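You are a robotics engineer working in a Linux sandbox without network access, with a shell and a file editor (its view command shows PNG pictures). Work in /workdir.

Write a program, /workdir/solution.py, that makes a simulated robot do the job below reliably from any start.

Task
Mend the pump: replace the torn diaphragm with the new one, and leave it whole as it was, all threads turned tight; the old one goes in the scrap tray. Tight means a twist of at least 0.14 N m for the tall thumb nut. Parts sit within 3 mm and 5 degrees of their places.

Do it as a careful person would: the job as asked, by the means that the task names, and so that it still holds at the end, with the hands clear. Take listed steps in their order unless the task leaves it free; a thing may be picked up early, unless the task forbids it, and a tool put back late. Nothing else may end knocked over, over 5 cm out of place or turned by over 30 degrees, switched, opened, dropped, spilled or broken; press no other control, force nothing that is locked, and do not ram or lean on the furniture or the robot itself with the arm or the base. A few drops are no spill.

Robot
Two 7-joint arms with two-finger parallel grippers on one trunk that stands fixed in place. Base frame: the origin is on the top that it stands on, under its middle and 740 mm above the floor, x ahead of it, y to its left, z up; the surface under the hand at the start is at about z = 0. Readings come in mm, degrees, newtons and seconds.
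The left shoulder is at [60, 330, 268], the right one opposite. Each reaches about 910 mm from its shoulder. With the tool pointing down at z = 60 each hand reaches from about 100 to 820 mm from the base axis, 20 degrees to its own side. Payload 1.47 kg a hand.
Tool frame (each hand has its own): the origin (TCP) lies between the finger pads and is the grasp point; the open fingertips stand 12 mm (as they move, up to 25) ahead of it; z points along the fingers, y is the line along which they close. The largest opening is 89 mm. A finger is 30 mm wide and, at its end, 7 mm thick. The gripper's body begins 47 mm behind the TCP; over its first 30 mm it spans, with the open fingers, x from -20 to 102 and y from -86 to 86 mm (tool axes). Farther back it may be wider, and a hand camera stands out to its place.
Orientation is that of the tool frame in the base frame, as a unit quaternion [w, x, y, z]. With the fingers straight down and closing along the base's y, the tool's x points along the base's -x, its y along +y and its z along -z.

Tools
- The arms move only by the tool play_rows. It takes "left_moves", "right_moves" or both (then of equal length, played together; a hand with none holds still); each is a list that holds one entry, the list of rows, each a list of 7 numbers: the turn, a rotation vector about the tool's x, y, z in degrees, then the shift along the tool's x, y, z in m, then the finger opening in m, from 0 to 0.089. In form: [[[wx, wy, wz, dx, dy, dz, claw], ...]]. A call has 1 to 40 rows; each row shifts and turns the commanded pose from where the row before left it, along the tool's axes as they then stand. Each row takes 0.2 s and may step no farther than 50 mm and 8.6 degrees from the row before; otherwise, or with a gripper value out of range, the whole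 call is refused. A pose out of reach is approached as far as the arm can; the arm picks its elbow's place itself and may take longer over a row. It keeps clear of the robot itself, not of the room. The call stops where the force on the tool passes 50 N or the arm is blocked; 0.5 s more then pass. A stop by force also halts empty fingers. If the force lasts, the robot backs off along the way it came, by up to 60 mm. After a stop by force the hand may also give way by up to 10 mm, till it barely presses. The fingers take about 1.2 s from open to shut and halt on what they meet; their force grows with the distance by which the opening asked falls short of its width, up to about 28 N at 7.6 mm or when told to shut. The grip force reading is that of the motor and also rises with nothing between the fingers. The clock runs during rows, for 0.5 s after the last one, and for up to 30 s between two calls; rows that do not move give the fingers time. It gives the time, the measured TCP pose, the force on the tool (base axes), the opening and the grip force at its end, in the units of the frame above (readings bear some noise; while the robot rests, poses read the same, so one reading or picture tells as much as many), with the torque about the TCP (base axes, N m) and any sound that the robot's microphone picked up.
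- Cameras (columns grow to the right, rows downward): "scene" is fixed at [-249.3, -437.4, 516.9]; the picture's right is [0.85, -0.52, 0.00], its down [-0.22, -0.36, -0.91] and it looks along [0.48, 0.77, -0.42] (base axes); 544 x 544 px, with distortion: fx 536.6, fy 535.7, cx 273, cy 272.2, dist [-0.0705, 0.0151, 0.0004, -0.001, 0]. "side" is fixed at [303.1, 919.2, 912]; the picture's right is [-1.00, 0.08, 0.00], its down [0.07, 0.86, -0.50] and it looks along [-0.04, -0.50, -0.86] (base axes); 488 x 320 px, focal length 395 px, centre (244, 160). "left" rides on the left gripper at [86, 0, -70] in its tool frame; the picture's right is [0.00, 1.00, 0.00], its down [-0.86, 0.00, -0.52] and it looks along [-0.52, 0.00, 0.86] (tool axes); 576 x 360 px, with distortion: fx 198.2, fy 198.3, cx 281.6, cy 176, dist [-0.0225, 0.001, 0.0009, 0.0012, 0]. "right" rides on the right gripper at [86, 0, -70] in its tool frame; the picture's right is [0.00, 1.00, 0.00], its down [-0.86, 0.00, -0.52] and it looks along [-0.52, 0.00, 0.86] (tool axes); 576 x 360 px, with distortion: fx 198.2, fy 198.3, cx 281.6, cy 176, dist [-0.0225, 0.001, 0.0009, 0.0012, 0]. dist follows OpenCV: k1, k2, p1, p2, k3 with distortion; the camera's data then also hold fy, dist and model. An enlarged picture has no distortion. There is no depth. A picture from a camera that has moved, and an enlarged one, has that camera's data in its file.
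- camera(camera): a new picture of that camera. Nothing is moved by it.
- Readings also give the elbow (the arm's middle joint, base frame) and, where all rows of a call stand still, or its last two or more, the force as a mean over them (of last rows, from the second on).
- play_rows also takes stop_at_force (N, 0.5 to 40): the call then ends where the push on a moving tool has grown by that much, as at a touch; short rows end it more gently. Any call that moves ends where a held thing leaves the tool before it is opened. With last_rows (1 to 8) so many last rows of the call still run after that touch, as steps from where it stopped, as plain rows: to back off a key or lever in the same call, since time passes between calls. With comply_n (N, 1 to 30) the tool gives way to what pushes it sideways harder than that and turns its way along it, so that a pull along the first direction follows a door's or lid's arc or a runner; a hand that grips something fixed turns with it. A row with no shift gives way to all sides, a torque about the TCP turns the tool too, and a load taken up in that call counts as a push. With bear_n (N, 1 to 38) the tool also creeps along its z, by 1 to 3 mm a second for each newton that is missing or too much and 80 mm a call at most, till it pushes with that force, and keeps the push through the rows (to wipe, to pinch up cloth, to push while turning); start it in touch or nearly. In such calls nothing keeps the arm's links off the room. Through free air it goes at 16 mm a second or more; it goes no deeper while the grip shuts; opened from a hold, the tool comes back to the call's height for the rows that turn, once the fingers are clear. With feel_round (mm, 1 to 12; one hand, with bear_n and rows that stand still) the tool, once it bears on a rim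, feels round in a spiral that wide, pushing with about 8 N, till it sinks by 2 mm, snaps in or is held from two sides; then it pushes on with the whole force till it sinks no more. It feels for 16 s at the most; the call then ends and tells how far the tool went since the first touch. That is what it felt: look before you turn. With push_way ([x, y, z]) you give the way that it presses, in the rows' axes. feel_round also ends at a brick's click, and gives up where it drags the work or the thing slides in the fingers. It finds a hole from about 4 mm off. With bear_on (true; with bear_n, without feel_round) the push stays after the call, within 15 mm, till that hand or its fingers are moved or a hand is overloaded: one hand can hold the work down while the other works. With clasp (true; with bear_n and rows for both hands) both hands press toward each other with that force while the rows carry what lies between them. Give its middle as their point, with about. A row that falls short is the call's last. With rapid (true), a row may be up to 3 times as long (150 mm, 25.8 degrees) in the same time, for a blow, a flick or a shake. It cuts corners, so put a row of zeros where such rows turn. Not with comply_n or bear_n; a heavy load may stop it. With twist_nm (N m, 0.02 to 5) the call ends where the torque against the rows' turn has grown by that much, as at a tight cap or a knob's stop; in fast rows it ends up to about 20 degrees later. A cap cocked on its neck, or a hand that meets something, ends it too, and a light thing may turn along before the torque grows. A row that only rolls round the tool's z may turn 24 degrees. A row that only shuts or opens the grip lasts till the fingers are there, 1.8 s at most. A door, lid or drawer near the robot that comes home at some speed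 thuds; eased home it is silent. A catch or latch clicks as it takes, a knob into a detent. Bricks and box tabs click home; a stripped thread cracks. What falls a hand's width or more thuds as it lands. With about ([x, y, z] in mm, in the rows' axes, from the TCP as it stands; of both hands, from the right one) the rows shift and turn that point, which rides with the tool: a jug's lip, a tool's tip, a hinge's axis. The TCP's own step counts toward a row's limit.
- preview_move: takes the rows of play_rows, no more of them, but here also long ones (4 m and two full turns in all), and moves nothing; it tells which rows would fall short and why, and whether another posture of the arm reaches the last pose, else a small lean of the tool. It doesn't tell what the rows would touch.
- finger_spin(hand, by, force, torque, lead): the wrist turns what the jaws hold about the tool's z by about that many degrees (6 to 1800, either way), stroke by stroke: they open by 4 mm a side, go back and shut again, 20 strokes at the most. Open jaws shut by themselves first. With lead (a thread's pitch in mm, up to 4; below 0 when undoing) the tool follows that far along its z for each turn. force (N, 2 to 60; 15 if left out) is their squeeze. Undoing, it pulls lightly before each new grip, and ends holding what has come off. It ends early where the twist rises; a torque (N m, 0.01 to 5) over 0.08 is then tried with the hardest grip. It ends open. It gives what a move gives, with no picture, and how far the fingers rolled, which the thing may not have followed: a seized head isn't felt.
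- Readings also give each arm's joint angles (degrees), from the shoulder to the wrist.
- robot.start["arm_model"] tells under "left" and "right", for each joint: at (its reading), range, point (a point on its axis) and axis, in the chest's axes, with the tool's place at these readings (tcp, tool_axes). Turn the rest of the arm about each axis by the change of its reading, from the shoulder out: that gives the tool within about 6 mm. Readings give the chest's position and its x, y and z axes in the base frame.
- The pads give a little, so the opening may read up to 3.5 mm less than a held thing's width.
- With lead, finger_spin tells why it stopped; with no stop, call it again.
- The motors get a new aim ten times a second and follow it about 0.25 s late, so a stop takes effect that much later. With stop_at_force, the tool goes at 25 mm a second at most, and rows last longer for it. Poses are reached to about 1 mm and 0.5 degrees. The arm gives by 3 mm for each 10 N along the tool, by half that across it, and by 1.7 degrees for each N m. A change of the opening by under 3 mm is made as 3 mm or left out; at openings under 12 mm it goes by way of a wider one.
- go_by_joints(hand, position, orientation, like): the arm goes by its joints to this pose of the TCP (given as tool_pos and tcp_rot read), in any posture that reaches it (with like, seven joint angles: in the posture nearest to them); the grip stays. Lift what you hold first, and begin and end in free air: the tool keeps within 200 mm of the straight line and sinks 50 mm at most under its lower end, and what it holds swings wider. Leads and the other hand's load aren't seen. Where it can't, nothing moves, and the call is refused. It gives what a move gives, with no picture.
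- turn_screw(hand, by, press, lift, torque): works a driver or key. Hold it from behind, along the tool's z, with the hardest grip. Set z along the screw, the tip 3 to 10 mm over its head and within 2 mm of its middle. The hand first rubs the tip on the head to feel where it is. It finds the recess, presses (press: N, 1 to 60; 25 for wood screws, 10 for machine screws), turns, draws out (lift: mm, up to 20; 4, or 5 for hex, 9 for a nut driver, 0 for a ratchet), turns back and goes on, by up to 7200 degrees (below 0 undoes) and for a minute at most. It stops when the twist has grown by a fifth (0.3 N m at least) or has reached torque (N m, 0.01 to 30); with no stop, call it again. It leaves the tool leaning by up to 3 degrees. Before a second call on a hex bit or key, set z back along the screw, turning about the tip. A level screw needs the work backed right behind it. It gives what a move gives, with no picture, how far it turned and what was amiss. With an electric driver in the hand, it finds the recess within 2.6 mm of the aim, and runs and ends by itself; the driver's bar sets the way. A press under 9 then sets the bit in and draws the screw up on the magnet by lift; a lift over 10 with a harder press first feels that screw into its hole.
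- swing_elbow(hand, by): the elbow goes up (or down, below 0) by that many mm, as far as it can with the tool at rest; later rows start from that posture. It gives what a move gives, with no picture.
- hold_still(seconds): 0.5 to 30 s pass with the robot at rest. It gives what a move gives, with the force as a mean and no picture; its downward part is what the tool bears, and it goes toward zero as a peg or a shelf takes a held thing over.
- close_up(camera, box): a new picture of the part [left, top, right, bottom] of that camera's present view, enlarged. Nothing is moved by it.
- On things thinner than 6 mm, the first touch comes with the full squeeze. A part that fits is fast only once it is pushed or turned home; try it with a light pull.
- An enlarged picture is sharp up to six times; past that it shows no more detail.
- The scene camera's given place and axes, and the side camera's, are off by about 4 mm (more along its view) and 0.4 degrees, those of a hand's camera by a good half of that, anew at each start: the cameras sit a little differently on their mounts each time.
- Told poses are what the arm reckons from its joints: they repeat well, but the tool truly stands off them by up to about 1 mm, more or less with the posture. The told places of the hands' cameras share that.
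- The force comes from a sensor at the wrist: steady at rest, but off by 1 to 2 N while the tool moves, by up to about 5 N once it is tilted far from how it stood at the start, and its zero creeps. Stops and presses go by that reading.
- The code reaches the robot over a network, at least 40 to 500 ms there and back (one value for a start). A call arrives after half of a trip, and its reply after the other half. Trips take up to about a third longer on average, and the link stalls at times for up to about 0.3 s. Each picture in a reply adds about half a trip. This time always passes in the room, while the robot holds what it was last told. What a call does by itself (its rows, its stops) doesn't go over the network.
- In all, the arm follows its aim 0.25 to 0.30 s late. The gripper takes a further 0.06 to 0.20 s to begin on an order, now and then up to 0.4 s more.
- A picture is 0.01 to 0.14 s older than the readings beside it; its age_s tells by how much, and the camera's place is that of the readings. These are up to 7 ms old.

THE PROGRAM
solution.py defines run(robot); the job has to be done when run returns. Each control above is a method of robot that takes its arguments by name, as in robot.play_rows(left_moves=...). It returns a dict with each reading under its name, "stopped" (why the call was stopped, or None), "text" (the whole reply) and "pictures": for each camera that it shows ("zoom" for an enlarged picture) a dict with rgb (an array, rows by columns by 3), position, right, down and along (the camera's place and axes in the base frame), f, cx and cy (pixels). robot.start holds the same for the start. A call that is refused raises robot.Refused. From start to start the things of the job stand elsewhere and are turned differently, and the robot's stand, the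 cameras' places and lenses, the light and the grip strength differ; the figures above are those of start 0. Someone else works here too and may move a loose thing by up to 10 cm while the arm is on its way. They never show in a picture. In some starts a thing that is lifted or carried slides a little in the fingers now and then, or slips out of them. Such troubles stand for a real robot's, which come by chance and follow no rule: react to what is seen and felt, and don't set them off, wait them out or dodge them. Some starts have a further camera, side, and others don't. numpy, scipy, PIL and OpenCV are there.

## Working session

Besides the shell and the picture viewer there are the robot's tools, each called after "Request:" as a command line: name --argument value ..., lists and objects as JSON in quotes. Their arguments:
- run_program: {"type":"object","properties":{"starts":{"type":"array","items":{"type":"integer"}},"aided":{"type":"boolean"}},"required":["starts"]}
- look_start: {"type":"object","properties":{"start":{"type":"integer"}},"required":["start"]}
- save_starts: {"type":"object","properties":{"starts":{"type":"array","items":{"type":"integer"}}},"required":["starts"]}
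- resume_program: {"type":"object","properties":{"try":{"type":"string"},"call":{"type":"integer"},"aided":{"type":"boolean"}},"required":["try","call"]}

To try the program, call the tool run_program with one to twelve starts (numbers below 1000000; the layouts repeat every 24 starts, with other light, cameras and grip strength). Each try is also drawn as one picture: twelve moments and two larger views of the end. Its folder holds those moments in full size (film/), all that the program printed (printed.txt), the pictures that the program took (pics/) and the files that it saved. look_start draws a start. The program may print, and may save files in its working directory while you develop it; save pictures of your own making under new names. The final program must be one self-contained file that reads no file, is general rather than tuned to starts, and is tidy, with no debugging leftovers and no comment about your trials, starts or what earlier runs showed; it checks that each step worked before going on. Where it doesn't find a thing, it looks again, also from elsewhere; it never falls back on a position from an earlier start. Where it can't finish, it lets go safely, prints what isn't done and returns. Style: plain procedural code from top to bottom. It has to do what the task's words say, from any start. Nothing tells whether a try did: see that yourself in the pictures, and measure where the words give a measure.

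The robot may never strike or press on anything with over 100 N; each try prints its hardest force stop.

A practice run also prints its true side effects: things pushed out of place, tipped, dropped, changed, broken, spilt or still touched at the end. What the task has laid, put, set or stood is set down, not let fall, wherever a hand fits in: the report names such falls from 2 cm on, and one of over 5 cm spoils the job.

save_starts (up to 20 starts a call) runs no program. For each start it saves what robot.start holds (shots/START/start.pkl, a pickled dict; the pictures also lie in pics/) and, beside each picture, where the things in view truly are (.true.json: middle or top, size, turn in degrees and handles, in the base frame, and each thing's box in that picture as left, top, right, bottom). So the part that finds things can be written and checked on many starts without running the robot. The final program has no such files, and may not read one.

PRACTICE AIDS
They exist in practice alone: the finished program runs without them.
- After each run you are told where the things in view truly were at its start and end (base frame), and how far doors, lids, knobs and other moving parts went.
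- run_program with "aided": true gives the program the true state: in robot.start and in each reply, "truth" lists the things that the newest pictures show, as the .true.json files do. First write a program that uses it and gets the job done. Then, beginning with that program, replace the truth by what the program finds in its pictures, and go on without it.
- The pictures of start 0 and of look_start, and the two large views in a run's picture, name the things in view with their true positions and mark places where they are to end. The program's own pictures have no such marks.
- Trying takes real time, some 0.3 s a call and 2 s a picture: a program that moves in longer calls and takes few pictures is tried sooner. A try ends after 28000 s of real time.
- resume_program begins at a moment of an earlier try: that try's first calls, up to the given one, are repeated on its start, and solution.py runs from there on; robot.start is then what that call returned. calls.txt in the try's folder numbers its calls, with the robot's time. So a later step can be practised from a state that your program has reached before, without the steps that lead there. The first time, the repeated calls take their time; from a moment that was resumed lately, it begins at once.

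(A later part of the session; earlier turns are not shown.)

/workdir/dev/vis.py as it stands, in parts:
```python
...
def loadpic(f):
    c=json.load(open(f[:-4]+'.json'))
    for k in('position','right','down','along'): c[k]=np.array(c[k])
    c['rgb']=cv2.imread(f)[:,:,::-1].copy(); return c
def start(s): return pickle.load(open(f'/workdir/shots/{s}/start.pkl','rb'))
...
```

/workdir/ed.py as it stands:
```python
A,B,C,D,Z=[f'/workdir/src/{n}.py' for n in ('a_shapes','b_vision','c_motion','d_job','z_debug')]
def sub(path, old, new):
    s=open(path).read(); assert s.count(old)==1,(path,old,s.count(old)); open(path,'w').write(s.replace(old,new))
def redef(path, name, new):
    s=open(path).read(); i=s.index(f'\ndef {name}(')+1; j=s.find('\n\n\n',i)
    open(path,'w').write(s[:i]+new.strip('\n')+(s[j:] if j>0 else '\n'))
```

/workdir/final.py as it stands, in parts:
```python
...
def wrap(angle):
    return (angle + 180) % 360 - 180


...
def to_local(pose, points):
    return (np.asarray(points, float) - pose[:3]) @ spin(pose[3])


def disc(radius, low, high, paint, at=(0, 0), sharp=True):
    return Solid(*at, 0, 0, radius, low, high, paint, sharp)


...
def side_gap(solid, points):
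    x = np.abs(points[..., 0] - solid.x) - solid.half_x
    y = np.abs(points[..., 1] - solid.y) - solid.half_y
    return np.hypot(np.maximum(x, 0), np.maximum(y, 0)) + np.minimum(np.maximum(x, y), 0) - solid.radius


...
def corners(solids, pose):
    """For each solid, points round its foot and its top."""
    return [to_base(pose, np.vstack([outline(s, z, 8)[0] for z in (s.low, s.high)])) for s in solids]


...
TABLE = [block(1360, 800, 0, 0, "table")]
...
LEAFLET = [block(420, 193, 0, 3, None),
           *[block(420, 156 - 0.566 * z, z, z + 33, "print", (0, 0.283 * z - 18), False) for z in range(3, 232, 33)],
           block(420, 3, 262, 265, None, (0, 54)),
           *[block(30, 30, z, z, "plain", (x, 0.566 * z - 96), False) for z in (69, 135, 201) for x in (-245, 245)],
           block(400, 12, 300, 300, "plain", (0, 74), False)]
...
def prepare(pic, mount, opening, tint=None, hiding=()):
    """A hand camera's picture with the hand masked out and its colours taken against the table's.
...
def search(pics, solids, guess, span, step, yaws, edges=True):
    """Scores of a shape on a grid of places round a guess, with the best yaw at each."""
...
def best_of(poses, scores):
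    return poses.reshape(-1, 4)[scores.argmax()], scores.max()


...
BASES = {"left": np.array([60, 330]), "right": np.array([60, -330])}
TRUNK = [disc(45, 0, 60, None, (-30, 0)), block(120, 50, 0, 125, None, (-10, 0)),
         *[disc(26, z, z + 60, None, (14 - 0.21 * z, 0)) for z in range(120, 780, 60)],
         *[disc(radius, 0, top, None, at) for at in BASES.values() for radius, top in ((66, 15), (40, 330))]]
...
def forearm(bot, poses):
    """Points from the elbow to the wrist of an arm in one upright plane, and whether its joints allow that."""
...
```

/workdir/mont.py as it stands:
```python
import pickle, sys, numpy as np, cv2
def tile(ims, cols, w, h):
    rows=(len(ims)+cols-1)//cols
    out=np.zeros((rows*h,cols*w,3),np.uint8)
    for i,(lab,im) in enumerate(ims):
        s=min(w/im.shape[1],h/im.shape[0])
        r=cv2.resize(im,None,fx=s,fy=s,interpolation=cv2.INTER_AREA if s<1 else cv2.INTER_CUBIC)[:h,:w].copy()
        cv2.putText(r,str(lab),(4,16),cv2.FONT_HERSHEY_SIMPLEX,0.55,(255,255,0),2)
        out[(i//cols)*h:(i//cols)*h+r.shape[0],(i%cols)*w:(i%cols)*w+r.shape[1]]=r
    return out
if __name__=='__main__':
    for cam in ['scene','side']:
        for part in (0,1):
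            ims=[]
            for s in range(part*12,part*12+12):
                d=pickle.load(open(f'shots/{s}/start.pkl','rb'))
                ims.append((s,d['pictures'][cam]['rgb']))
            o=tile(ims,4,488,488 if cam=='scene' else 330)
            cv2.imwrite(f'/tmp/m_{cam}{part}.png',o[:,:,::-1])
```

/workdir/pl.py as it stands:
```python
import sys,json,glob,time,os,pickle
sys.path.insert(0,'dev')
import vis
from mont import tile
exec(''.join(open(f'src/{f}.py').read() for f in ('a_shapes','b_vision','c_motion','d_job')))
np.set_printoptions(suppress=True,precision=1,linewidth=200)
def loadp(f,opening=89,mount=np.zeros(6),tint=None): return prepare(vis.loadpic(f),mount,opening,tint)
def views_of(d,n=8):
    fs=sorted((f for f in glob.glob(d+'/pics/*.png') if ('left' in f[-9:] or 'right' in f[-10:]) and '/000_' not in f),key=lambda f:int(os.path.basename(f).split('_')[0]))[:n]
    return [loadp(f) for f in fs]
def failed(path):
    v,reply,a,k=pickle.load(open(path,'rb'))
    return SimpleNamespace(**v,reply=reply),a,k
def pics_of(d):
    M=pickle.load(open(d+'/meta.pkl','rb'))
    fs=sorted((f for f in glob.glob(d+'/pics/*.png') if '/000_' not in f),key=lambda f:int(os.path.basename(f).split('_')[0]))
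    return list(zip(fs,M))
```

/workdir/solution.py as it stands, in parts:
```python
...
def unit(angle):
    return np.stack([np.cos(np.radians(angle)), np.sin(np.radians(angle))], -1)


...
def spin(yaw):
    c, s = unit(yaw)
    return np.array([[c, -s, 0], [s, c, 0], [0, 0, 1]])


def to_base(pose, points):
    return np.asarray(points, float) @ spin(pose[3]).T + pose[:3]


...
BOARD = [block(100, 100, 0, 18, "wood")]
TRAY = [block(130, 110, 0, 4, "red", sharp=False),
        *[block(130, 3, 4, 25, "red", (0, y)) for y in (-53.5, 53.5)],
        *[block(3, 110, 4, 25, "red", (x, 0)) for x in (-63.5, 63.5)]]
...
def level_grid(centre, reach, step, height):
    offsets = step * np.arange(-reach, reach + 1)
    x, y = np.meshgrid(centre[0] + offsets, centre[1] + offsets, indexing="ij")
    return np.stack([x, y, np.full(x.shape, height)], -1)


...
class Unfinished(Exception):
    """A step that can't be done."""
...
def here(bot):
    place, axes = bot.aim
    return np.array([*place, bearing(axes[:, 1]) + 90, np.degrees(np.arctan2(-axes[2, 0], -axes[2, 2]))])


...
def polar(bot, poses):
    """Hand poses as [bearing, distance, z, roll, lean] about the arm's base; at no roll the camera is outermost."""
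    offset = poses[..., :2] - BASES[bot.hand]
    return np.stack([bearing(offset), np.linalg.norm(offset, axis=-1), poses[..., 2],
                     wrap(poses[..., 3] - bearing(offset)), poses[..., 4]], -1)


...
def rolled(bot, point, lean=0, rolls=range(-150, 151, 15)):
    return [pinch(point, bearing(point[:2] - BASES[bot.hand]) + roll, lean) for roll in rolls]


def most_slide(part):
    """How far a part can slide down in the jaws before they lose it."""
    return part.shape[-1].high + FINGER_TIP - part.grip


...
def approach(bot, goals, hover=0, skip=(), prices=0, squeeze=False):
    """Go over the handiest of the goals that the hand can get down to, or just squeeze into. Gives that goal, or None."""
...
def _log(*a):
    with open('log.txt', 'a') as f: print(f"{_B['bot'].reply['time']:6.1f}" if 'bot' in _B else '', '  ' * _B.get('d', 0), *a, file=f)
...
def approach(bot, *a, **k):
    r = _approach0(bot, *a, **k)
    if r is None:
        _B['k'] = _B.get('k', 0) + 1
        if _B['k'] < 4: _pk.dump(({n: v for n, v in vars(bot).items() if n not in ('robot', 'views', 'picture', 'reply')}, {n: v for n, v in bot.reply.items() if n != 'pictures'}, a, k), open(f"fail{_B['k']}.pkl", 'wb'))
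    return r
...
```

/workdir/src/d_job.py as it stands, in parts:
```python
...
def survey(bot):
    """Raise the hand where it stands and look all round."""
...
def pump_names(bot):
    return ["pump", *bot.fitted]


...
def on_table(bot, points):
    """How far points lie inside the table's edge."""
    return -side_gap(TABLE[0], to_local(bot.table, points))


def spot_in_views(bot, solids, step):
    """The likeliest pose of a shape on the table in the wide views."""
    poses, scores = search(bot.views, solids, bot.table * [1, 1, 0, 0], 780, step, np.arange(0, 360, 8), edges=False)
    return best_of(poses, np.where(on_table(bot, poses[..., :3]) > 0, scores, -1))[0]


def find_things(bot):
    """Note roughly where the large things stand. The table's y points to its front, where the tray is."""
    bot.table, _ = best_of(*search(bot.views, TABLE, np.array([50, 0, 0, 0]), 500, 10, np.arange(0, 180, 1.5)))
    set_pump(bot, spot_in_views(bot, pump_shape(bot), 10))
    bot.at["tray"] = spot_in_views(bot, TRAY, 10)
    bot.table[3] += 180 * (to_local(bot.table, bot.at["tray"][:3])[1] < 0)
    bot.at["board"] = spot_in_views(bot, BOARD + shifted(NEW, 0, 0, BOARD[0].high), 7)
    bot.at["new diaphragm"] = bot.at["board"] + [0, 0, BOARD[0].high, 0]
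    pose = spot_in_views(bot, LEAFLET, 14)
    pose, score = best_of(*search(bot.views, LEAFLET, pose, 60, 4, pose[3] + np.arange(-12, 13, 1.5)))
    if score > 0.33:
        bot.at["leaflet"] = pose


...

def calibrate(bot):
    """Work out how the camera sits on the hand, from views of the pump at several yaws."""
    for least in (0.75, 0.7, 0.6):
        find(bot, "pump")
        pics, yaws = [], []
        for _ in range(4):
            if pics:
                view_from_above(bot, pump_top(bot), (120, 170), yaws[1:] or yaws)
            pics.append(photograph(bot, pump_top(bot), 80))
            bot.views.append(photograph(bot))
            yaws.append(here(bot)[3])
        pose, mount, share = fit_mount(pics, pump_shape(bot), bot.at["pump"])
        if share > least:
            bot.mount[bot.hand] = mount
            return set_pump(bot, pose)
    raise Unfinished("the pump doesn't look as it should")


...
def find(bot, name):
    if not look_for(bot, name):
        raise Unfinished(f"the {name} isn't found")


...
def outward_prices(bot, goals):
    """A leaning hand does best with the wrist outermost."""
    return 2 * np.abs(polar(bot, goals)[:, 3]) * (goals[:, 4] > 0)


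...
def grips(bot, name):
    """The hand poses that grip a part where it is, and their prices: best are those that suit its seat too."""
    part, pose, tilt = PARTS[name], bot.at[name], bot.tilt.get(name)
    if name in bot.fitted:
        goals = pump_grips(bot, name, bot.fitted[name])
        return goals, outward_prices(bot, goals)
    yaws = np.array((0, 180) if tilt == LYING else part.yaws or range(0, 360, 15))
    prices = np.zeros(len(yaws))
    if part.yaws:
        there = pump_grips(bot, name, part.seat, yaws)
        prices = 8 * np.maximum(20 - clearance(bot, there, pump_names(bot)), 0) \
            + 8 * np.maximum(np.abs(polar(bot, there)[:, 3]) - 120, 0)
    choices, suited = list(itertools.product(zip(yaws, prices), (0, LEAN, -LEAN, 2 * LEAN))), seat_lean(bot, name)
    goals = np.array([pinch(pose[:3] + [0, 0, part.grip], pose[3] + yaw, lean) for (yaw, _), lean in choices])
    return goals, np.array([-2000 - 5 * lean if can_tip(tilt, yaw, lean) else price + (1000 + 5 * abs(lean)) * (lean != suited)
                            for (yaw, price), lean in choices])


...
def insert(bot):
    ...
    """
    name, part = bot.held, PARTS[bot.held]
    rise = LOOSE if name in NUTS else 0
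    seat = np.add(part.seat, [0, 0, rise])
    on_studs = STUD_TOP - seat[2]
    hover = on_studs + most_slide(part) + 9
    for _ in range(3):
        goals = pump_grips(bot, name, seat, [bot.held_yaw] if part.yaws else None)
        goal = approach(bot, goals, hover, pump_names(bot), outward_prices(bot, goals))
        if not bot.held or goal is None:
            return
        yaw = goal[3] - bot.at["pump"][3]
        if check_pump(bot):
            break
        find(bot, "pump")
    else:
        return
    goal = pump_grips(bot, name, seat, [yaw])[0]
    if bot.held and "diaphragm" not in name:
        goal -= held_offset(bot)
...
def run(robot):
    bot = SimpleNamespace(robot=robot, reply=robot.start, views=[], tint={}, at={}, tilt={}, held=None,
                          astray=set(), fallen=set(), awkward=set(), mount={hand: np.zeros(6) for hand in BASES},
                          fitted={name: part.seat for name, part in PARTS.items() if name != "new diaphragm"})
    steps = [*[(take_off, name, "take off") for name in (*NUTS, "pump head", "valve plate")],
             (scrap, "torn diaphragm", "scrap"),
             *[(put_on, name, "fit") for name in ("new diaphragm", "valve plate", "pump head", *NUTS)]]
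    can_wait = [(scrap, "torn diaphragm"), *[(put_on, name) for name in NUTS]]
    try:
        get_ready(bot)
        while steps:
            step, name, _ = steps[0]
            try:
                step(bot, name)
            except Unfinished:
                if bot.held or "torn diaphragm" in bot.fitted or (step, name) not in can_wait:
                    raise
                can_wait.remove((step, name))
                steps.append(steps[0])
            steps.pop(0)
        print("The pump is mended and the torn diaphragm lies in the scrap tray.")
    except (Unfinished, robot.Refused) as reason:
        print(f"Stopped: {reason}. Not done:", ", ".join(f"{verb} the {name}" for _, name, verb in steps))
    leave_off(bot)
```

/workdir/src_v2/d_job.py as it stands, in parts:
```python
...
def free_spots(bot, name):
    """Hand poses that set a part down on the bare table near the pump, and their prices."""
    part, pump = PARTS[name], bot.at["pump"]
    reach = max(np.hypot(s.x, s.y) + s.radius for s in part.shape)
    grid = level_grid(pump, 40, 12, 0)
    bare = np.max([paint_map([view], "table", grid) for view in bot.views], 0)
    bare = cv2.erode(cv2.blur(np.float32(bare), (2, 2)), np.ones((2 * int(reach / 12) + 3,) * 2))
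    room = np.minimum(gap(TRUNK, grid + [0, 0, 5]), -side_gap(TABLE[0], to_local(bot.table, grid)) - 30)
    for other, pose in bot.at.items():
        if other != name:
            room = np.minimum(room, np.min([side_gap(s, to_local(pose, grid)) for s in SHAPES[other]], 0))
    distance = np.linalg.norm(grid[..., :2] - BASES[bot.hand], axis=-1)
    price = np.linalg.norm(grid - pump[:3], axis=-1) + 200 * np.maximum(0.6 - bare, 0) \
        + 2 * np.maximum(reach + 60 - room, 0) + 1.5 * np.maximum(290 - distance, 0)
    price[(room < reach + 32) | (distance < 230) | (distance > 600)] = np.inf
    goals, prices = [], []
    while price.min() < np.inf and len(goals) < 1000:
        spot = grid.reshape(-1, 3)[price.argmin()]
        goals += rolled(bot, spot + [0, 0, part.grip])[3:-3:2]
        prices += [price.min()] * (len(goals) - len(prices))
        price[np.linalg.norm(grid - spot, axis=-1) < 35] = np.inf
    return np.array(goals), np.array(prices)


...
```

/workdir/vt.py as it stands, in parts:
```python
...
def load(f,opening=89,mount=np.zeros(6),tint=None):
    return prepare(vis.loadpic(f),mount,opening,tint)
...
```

View /tmp/a.png

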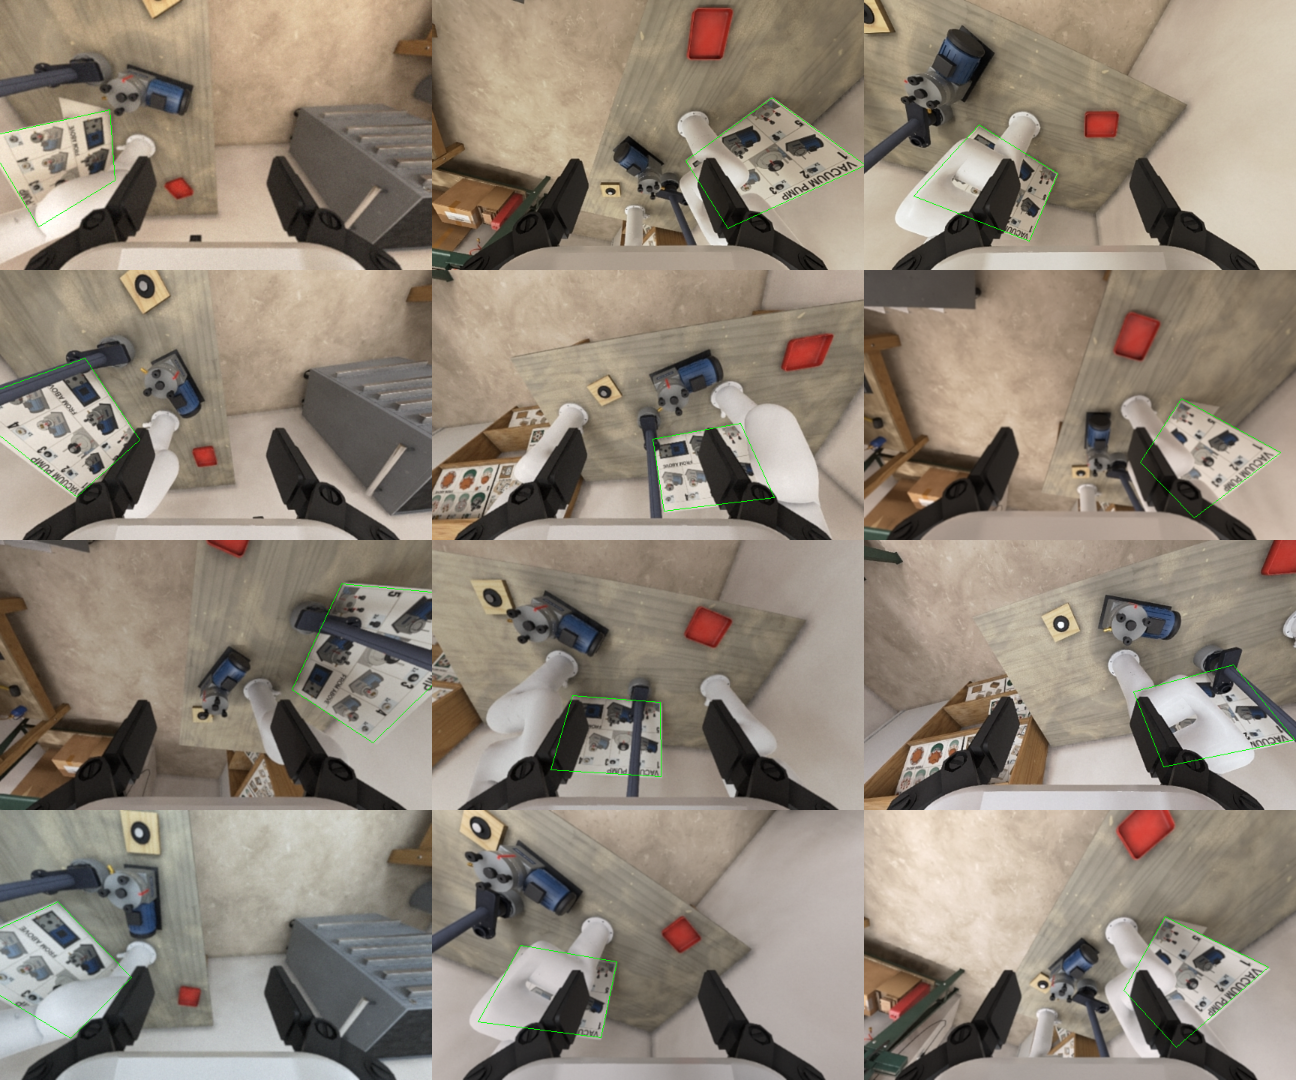

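```bash
cd /workdir; cat > t10.py <<'E'
exec(open('pl.py').read())
seen=pickle.load(open('/tmp/leaf.pkl','rb')); tb=json.load(open('tables.json'))
from multiprocessing import Pool
def one(a):
    k,(d,t,p)=a; t=t*[1,1,0,1]
    tab=np.array(tb[str(k)],float); out=[]
    VV=views_of(d,12)
    for n in (8,12):
        V=VV[:n]
        poses,scores=search(V,LEAFLET,tab*[1,1,0,0],500,14,tab[3]+np.arange(-40,41,8),edges=False)
        ins=-side_gap(TABLE[0],to_local(tab,poses[...,:3]))>100
        pose,s0=best_of(poses,np.where(ins,scores,-1))
        pose,s=best_of(*search(V,LEAFLET,pose,60,4,pose[3]+np.arange(-12,13,1.5)))
        out.append(f"{to_local(t,pose[:3])[:2].round()} {wrap(pose[3]-t[3]):.0f} s{s0:.2f} {s:.2f}")
    return f"{k} {d[5:]} "+' | '.join(out)
jobs=[(k,r) for k in sorted(seen) for r in seen[k][-2:]]
with Pool(2) as P:
    for r in P.imap(one,jobs): print(r,flush=True)
E
time OMP_NUM_THREADS=1 python3 t10.py
```

```text
0 023_start1032 [-1.  1.] -0 s0.58 0.47 | [-1.  1.] -0 s0.55 0.41
0 024_start1032 [-1.  1.] -0 s0.58 0.47 | [-1.  1.] -0 s0.55 0.41
1 023_start1033 [1. 2.] -0 s0.47 0.37 | [1. 2.] -0 s0.48 0.36
1 024_start1033 [1. 2.] -0 s0.47 0.37 | [1. 2.] -0 s0.48 0.36
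2 024_start1034 [ 238. -435.] -8 s0.36 0.24 | [-332. -273.] -46 s0.35 0.18
2 025_start2402 [ 244. -439.] -3 s0.39 0.24 | [ 248. -443.] -3 s0.36 0.22
3 024_start1035 [-1. -1.] -0 s0.49 0.45 | [-1. -1.] -0 s0.48 0.39
3 025_start2403 [-1. -1.] -1 s0.38 0.35 | [-1. -1.] 0 s0.38 0.32
5 022_start5 [ -1. -47.] -20 s0.41 0.22 | [ -5. -16.] -8 s0.41 0.23
5 025_start2405 [  0. -67.] 4 s0.38 0.22 | [ -9. -47.] -20 s0.37 0.20
6 020_start6 [-1. -0.] -1 s0.45 0.43 | [-1. -0.] -1 s0.44 0.38
8 020_start8 [-3.  1.] -1 s0.49 0.42 | [-3.  1.] -1 s0.45 0.34
8 025_start2408 [6. 1.] -1 s0.54 0.45 | [6. 1.] 0 s0.53 0.38
9 020_start9 [ 2. -1.] 0 s0.45 0.37 | [ 2. -1.] -2 s0.43 0.32
9 022_start9 [ 2. -1.] 0 s0.45 0.37 | [ 2. -1.] -2 s0.43 0.32
11 020_start11 [2. 4.] -1 s0.51 0.46 | [2. 4.] -1 s0.47 0.39
12 020_start12 [-1.  1.] -0 s0.44 0.42 | [-1.  1.] -0 s0.42 0.36
12 022_start12 [-1.  1.] -0 s0.44 0.42 | [-1.  1.] -0 s0.41 0.36
13 022_start13 [0. 0.] -1 s0.50 0.49 | [0. 0.] -1 s0.48 0.43
14 025_start2414 [2. 5.] -0 s0.49 0.45 | [-2.  4.] -0 s0.50 0.43
15 020_start15 [ 275. -297.] 4 s0.33 0.21 | [ 278. -240.] 67 s0.31 0.18
16 024_start1024 [-24. -21.] -50 s0.34 0.19 | [-26. -19.] -50 s0.33 0.19
16 025_start2416 [ -4. -51.] -23 s0.37 0.22 | [-34.  -4.] -45 s0.38 0.21
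17 023_start1025 [5. 1.] -0 s0.52 0.39 | [2. 2.] -0 s0.49 0.36
17 024_start1025 [2. 2.] -0 s0.51 0.40 | [2. 2.] -0 s0.49 0.36
18 024_start1026 [-4.  2.] 0 s0.51 0.47 | [-1.  2.] 0 s0.48 0.41
18 025_start2418 [1. 1.] 0 s0.46 0.43 | [1. 1.] 0 s0.45 0.38
19 024_start1027 [ 4. -0.] 0 s0.38 0.36 | [ 4. -0.] 0 s0.37 0.32
19 025_start2419 [2. 1.] 0 s0.40 0.36 | [2. 1.] 0 s0.38 0.32
20 024_start1028 [-4.  1.] -0 s0.41 0.39 | [-1.  1.] -0 s0.39 0.34
20 025_start2420 [-5. -1.] -0 s0.45 0.41 | [-5. -1.] -0 s0.44 0.36
21 024_start1029 [ 224. -252.] -26 s0.33 0.21 | [  74. -185.] 16 s0.32 0.18
21 025_start2421 [-3. -9.] 7 s0.40 0.23 | [ 0. -1.] 1 s0.39 0.27
22 024_start1030 [0. 1.] -1 s0.50 0.44 | [0. 1.] -1 s0.48 0.37
22 025_start2422 [0. 1.] -1 s0.47 0.45 | [0. 1.] -1 s0.45 0.39
23 024_start1031 [-2.  2.] -0 s0.52 0.47 | [-2.  2.] -0 s0.49 0.40
23 025_start2423 [30.  3.] 0 s0.54 0.45 | [30.  3.] 0 s0.52 0.38
real	0m35.234s
user	0m57.157s
sys	0m1.400s
```

```bash
cd /workdir; cat > t10.py <<'E'
exec(open('pl.py').read())
seen=pickle.load(open('/tmp/leaf.pkl','rb')); tb=json.load(open('tables.json'))
from multiprocessing import Pool
def robot_pieces(tools,own,R=55):
    pieces=corners(TRUNK[:-4],np.zeros(4))
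    for hand,tool in tools.items():
        b=SimpleNamespace(hand=hand)
        elbow=forearm(b,np.array([*tool,0,0]))[0][0]
        chain=np.array([[*BASES[hand],50],[*BASES[hand],268],elbow,tool+[0,0,290],tool+[0,0,60]])[:3 if hand==own else 5]
        for a,c in zip(chain,chain[1:]):
            for p in np.linspace(a,c,5): pieces+=corners([disc(R,-R*.8,R*.8,None)],np.append(p,0))
    return pieces
def views(d,k,n=12):
    st=pickle.load(open(f'shots/{k}/start.pkl','rb')) if os.path.exists(f'shots/{k}/start.pkl') else None
    tools={h:np.array(st[h+'_tool_pos'],float) for h in BASES}
    M=[m for m in pickle.load(open(d+'/meta.pkl','rb')) if m['f']<230 and m['by'] in('survey','calibrate')][:n]
    fs=sorted((f for f in glob.glob(d+'/pics/*.png') if ('left' in f[-9:] or 'right' in f[-10:]) and '/000_' not in f),key=lambda f:int(os.path.basename(f).split('_')[0]))[:n]
    V=[]
    for i,(f,m) in enumerate(zip(fs,M)):
        own='left' if 'left' in f[-9:] else 'right'
        tools[own]=m['hand'][:3]
        if i==8:
            o='left' if own=='right' else 'right'; u=tools[o][:2]-BASES[o]; tools[o]=np.array([*(BASES[o]+150*u/np.linalg.norm(u)),540])
        pic=vis.loadpic(f)
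        pcs=[p for p in robot_pieces(tools,own) if ((p-pic['position'])@np.array(pic['along'])).min()>20]
        V.append(prepare(pic,np.zeros(6),89,None,pcs))
    return V
def one(a):
    k,(d,t,p)=a; t=t*[1,1,0,1]
    tab=np.array(tb[str(k)],float); out=[]
    VV=views(d,k)
    for n in (8,12):
        V=VV[:n]
        poses,scores=search(V,LEAFLET,tab*[1,1,0,0],500,14,tab[3]+np.arange(-40,41,8),edges=False)
        ins=-side_gap(TABLE[0],to_local(tab,poses[...,:3]))>100
        pose,s0=best_of(poses,np.where(ins,scores,-1))
        pose,s=best_of(*search(V,LEAFLET,pose,60,4,pose[3]+np.arange(-12,13,1.5)))
        out.append(f"{to_local(t,pose[:3])[:2].round()} {wrap(pose[3]-t[3]):.0f} s{s0:.2f} {s:.2f}")
    return f"{k} {d[5:]} "+' | '.join(out)
if __name__=='__main__':
  jobs=[(k,r) for k in sorted(seen) for r in seen[k][-(3 if k in(2,5,15,16,21) else 1):]]
  with Pool(2) as P:
    for r in P.imap(one,jobs): print(r,flush=True)
E
time OMP_NUM_THREADS=1 python3 t10.py
```

```text
0 024_start1032 [-1.  1.] -0 s0.58 0.47 | [-1.  1.] -0 s0.56 0.41
1 024_start1033 [1. 2.] -0 s0.48 0.38 | [1. 2.] -0 s0.49 0.37
2 023_start1034 [0. 1.] 0 s0.42 0.25 | [-4. -3.] -2 s0.40 0.23
2 024_start1034 [0. 1.] 0 s0.42 0.25 | [-2.  3.] 0 s0.41 0.23
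2 025_start2402 [-12.   4.] 2 s0.42 0.24 | [  5. -37.] 15 s0.41 0.22
3 025_start2403 [-1. -1.] -1 s0.40 0.36 | [-1. -1.] 0 s0.40 0.33
5 020_start5 [  7. -38.] -16 s0.46 0.25 | [-10. -70.] -22 s0.47 0.24
5 022_start5 [  4. -45.] -18 s0.46 0.25 | [ -6. -71.] -20 s0.46 0.25
5 025_start2405 [-10. -42.] -20 s0.42 0.23 | [  6. -10.] -8 s0.42 0.23
6 020_start6 [-1. -0.] -1 s0.46 0.43 | [-1. -0.] -1 s0.45 0.38
8 025_start2408 [6. 1.] -1 s0.55 0.45 | [6. 1.] 0 s0.53 0.39
9 022_start9 [ 8. -1.] 0 s0.47 0.39 | [ 2. -1.] -2 s0.45 0.34
11 020_start11 [2. 4.] -1 s0.52 0.47 | [2. 4.] -1 s0.48 0.40
12 022_start12 [-2.  2.] 0 s0.45 0.44 | [-2.  2.] 0 s0.44 0.38
13 022_start13 [0. 0.] -1 s0.52 0.50 | [0. 0.] -1 s0.49 0.44
14 025_start2414 [2. 5.] -0 s0.50 0.46 | [-2.  4.] -0 s0.51 0.43
15 020_start15 [ 231. -226.] 68 s0.37 0.21 | [ 235. -224.] 70 s0.35 0.19
16 023_start1024 [-2. -1.] -1 s0.37 0.23 | [ 7. -8.] 6 s0.37 0.23
16 024_start1024 [-2.  1.] -1 s0.37 0.23 | [ 7. -8.] 6 s0.36 0.23
16 025_start2416 [-32. -44.] -30 s0.43 0.23 | [-30. -45.] -30 s0.41 0.22
17 024_start1025 [4. 8.] -4 s0.52 0.36 | [2. 2.] -0 s0.49 0.36
18 025_start2418 [1. 1.] 0 s0.49 0.44 | [1. 1.] 0 s0.47 0.39
19 025_start2419 [2. 1.] 0 s0.40 0.37 | [2. 4.] -0 s0.39 0.33
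20 025_start2420 [-5. -1.] -0 s0.45 0.41 | [-5. -1.] -0 s0.44 0.36
21 023_start1029 [  4. -38.] 20 s0.37 0.21 | [  66. -150.] 26 s0.37 0.19
21 024_start1029 [  1. -39.] 20 s0.37 0.21 | [  63. -151.] 26 s0.37 0.19
21 025_start2421 [ 2. -0.] 0 s0.43 0.30 | [-1. -3.] 1 s0.43 0.29
22 025_start2422 [0. 1.] -1 s0.48 0.47 | [0. 1.] -1 s0.46 0.41
23 025_start2423 [30.  3.] 0 s0.55 0.45 | [30.  3.] 0 s0.53 0.38
real	0m21.819s
user	0m41.077s
sys	0m0.606s
```

```bash
cd /workdir; cat > /tmp/m.py <<'E'
from PIL import Image
import glob,pickle
ims=[]
for k in (2,5,7,15,16,21,4,10):
    st=pickle.load(open(f'shots/{k}/start.pkl','rb'))
    p=st['pictures']['scene']; print(k,[round(v) for v in p['position']],[round(v,2) for v in p['along']],list(st['pictures']))
    ims.append(Image.fromarray(p['rgb']).resize((320,320)))
W=Image.new('RGB',(1280,640))
for i,im in enumerate(ims): W.paste(im,(320*(i%4),320*(i//4)))
W.save('/tmp/a.png')
E
python3 /tmp/m.py
```

```text
2 [341, 1033, 398] [np.float64(-0.09), np.float64(-0.95), np.float64(-0.29)] ['scene', 'right', 'left', 'side']
5 [-107, -31, 785] [np.float64(0.36), np.float64(-0.21), np.float64(-0.91)] ['scene', 'right', 'left', 'side']
7 [-102, -18, 784] [np.float64(0.39), np.float64(-0.12), np.float64(-0.91)] ['scene', 'right', 'left', 'side']
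15 [880, 335, 384] [np.float64(-0.77), np.float64(-0.58), np.float64(-0.25)] ['scene', 'right', 'left', 'side']
16 [649, 824, 737] [np.float64(-0.36), np.float64(-0.79), np.float64(-0.49)] ['scene', 'right', 'left', 'side']
21 [-106, -24, 784] [np.float64(0.37), np.float64(-0.17), np.float64(-0.92)] ['scene', 'right', 'left', 'side']
4 [-117, 40, 783] [np.float64(0.29), np.float64(0.26), np.float64(-0.92)] ['scene', 'right', 'left', 'side']
10 [-1128, -873, 586] [np.float64(0.69), np.float64(0.69), np.float64(-0.24)] ['scene', 'right', 'left', 'side']
```

View /tmp/a.png

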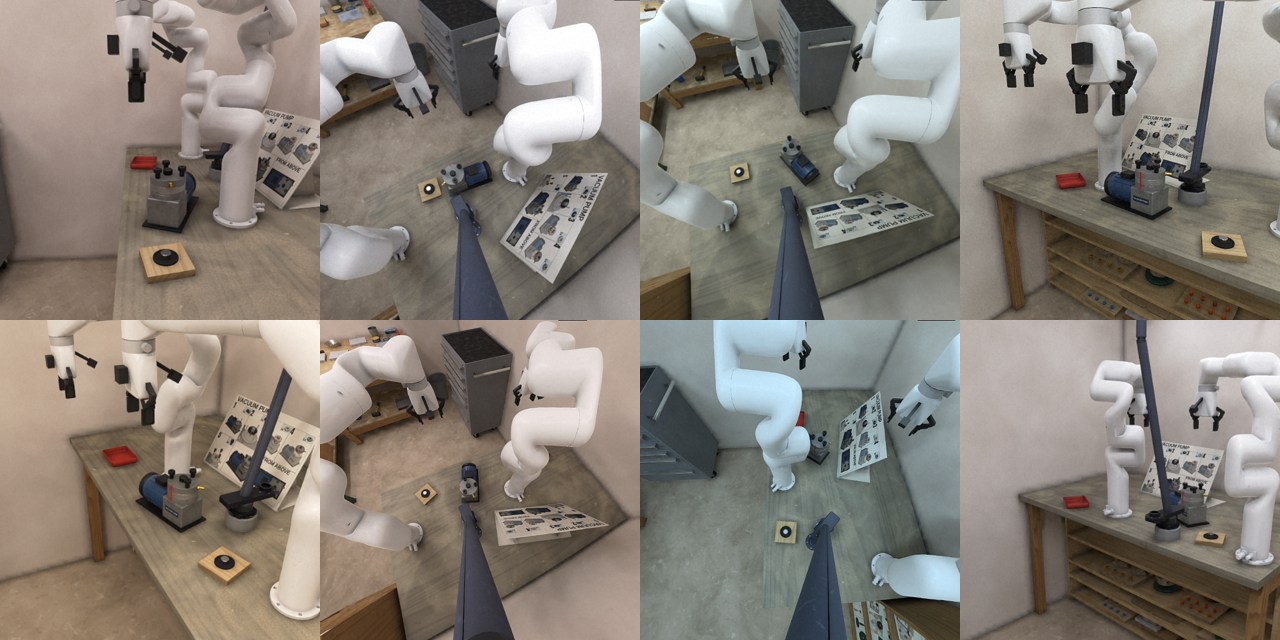

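```bash
cd /workdir; cat > /tmp/e.py <<'E'
exec(open('/workdir/ed.py').read())
sub(D,'''    pose = spot_in_views(bot, LEAFLET, 14)
    pose, score = best_of(*search(bot.views, LEAFLET, pose, 60, 4, pose[3] + np.arange(-12, 13, 1.5)))
    if score > 0.33:
        bot.at["leaflet"] = pose
''','''

def find_leaflet(bot):
    """Look from high over the back of the table for the leaflet that faces its front, so as to keep clear of it."""
    middle = to_base(bot.table, [0, -60, 470])
    spots = level_grid(middle, 6, 40, middle[2]).reshape(-1, 3)
    spots = spots[on_table(bot, spots) > 200]
    approach(bot, [rolled(bot, spot, 0, [0])[0] for spot in spots], prices=np.linalg.norm(spots - middle, axis=1))
    survey(bot)
    fits = []
    for views in (bot.views[:-4], bot.views[-4:]):
        pose = spot_in_views(bot, views, LEAFLET, 14, bot.table[3] + np.arange(140, 221, 8))
        fits.append(best_of(*search(views, LEAFLET, pose, 60, 4, pose[3] + np.arange(-12, 13, 1.5))))
    bot.at["leaflet"] = max(fits, key=lambda fit: fit[1])[0]
''')
redef(D,'spot_in_views','''def spot_in_views(bot, views, solids, step, yaws=range(0, 360, 8)):
    """The likeliest pose of a shape on the table in wide views."""
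    poses, scores = search(views, solids, bot.table * [1, 1, 0, 0], 780, step, yaws, edges=False)
    return best_of(poses, np.where(on_table(bot, poses[..., :3]) > 0, scores, -1))[0]
''')
sub(D,'spot_in_views(bot, pump_shape','spot_in_views(bot, bot.views, pump_shape')
sub(D,'spot_in_views(bot, TRAY','spot_in_views(bot, bot.views, TRAY')
sub(D,'spot_in_views(bot, BOARD','spot_in_views(bot, bot.views, BOARD')
sub(D,'''    calibrate(bot)
    find(bot, "new''','''    find_leaflet(bot)
    calibrate(bot)
    find(bot, "new''')
sub(C,'''        reach = max(np.hypot(s.x, s.y) + s.radius for s in part.shape)
        balls += [(*((reach - 10) * unit(angle)), 10 - depth, 10) for angle in range(0, 360, 36 if reach > 15 else 360)
                  for depth in (part.grip, part.grip + most_slide(part))]
''','''        reach = max(s.radius for s in part.shape) - 10
        spots = [*(reach * unit(np.arange(0, 360, 30 if reach > 5 else 360))),
                 *[(spin(-bot.held_yaw) @ [s.x, s.y, 0])[:2] for s in part.shape if np.hypot(s.x, s.y) > reach + 10]]
        balls += [(*spot, 10 - depth, 10) for spot in spots for depth in (part.grip, part.grip + most_slide(part))]
''')
sub(D,'''        goal = approach(bot, goals, hover, pump_names(bot), outward_prices(bot, goals))
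        if not bot.held or goal is None:
            return
''','''        goal = approach(bot, goals, hover, pump_names(bot), outward_prices(bot, goals), squeeze=True)
        if bot.held and goal is None:
            bot.unsuited.append((name, bot.held_yaw))
        if not bot.held or goal is None:
            return
''')
sub(D,'''            + 8 * np.maximum(np.abs(polar(bot, there)[:, 3]) - 120, 0)
''','''            + 8 * np.maximum(np.abs(polar(bot, there)[:, 3]) - 120, 0) \\
            + sum(400 * (np.abs(wrap(yaws - yaw)) < 10) for other, yaw in bot.unsuited if other == name)
''')
sub(D,'astray=set(), fallen=set(), awkward=set(), mount=','astray=set(), fallen=set(), awkward=set(), unsuited=[],\n                          mount=')
E
python3 /tmp/e.py; ./build.sh; cat >> solution.py <<'E'
def calibrate(bot):
    _log('LEAF', bot.at['leaflet'], 'table', bot.table, 'hand', here(bot)); raise Unfinished('test')
def leave_off(bot): pass
E
sed -n '/^def find_things/,/^def view_from/p' src/d_job.py | head -14
```

```text
1522 final.py
def find_things(bot):
    """Note roughly where the large things stand. The table's y points to its front, where the tray is."""
    bot.table, _ = best_of(*search(bot.views, TABLE, np.array([50, 0, 0, 0]), 500, 10, np.arange(0, 180, 1.5)))
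    set_pump(bot, spot_in_views(bot, bot.views, pump_shape(bot), 10))
    bot.at["tray"] = spot_in_views(bot, bot.views, TRAY, 10)
    bot.table[3] += 180 * (to_local(bot.table, bot.at["tray"][:3])[1] < 0)
    bot.at["board"] = spot_in_views(bot, bot.views, BOARD + shifted(NEW, 0, 0, BOARD[0].high), 7)
    bot.at["new diaphragm"] = bot.at["board"] + [0, 0, BOARD[0].high, 0]


def find_leaflet(bot):
    """Look from high over the back of the table for the leaflet that faces its front, so as to keep clear of it."""
    middle = to_base(bot.table, [0, -60, 470])
    spots = level_grid(middle, 6, 40, middle[2]).reshape(-1, 3)
```

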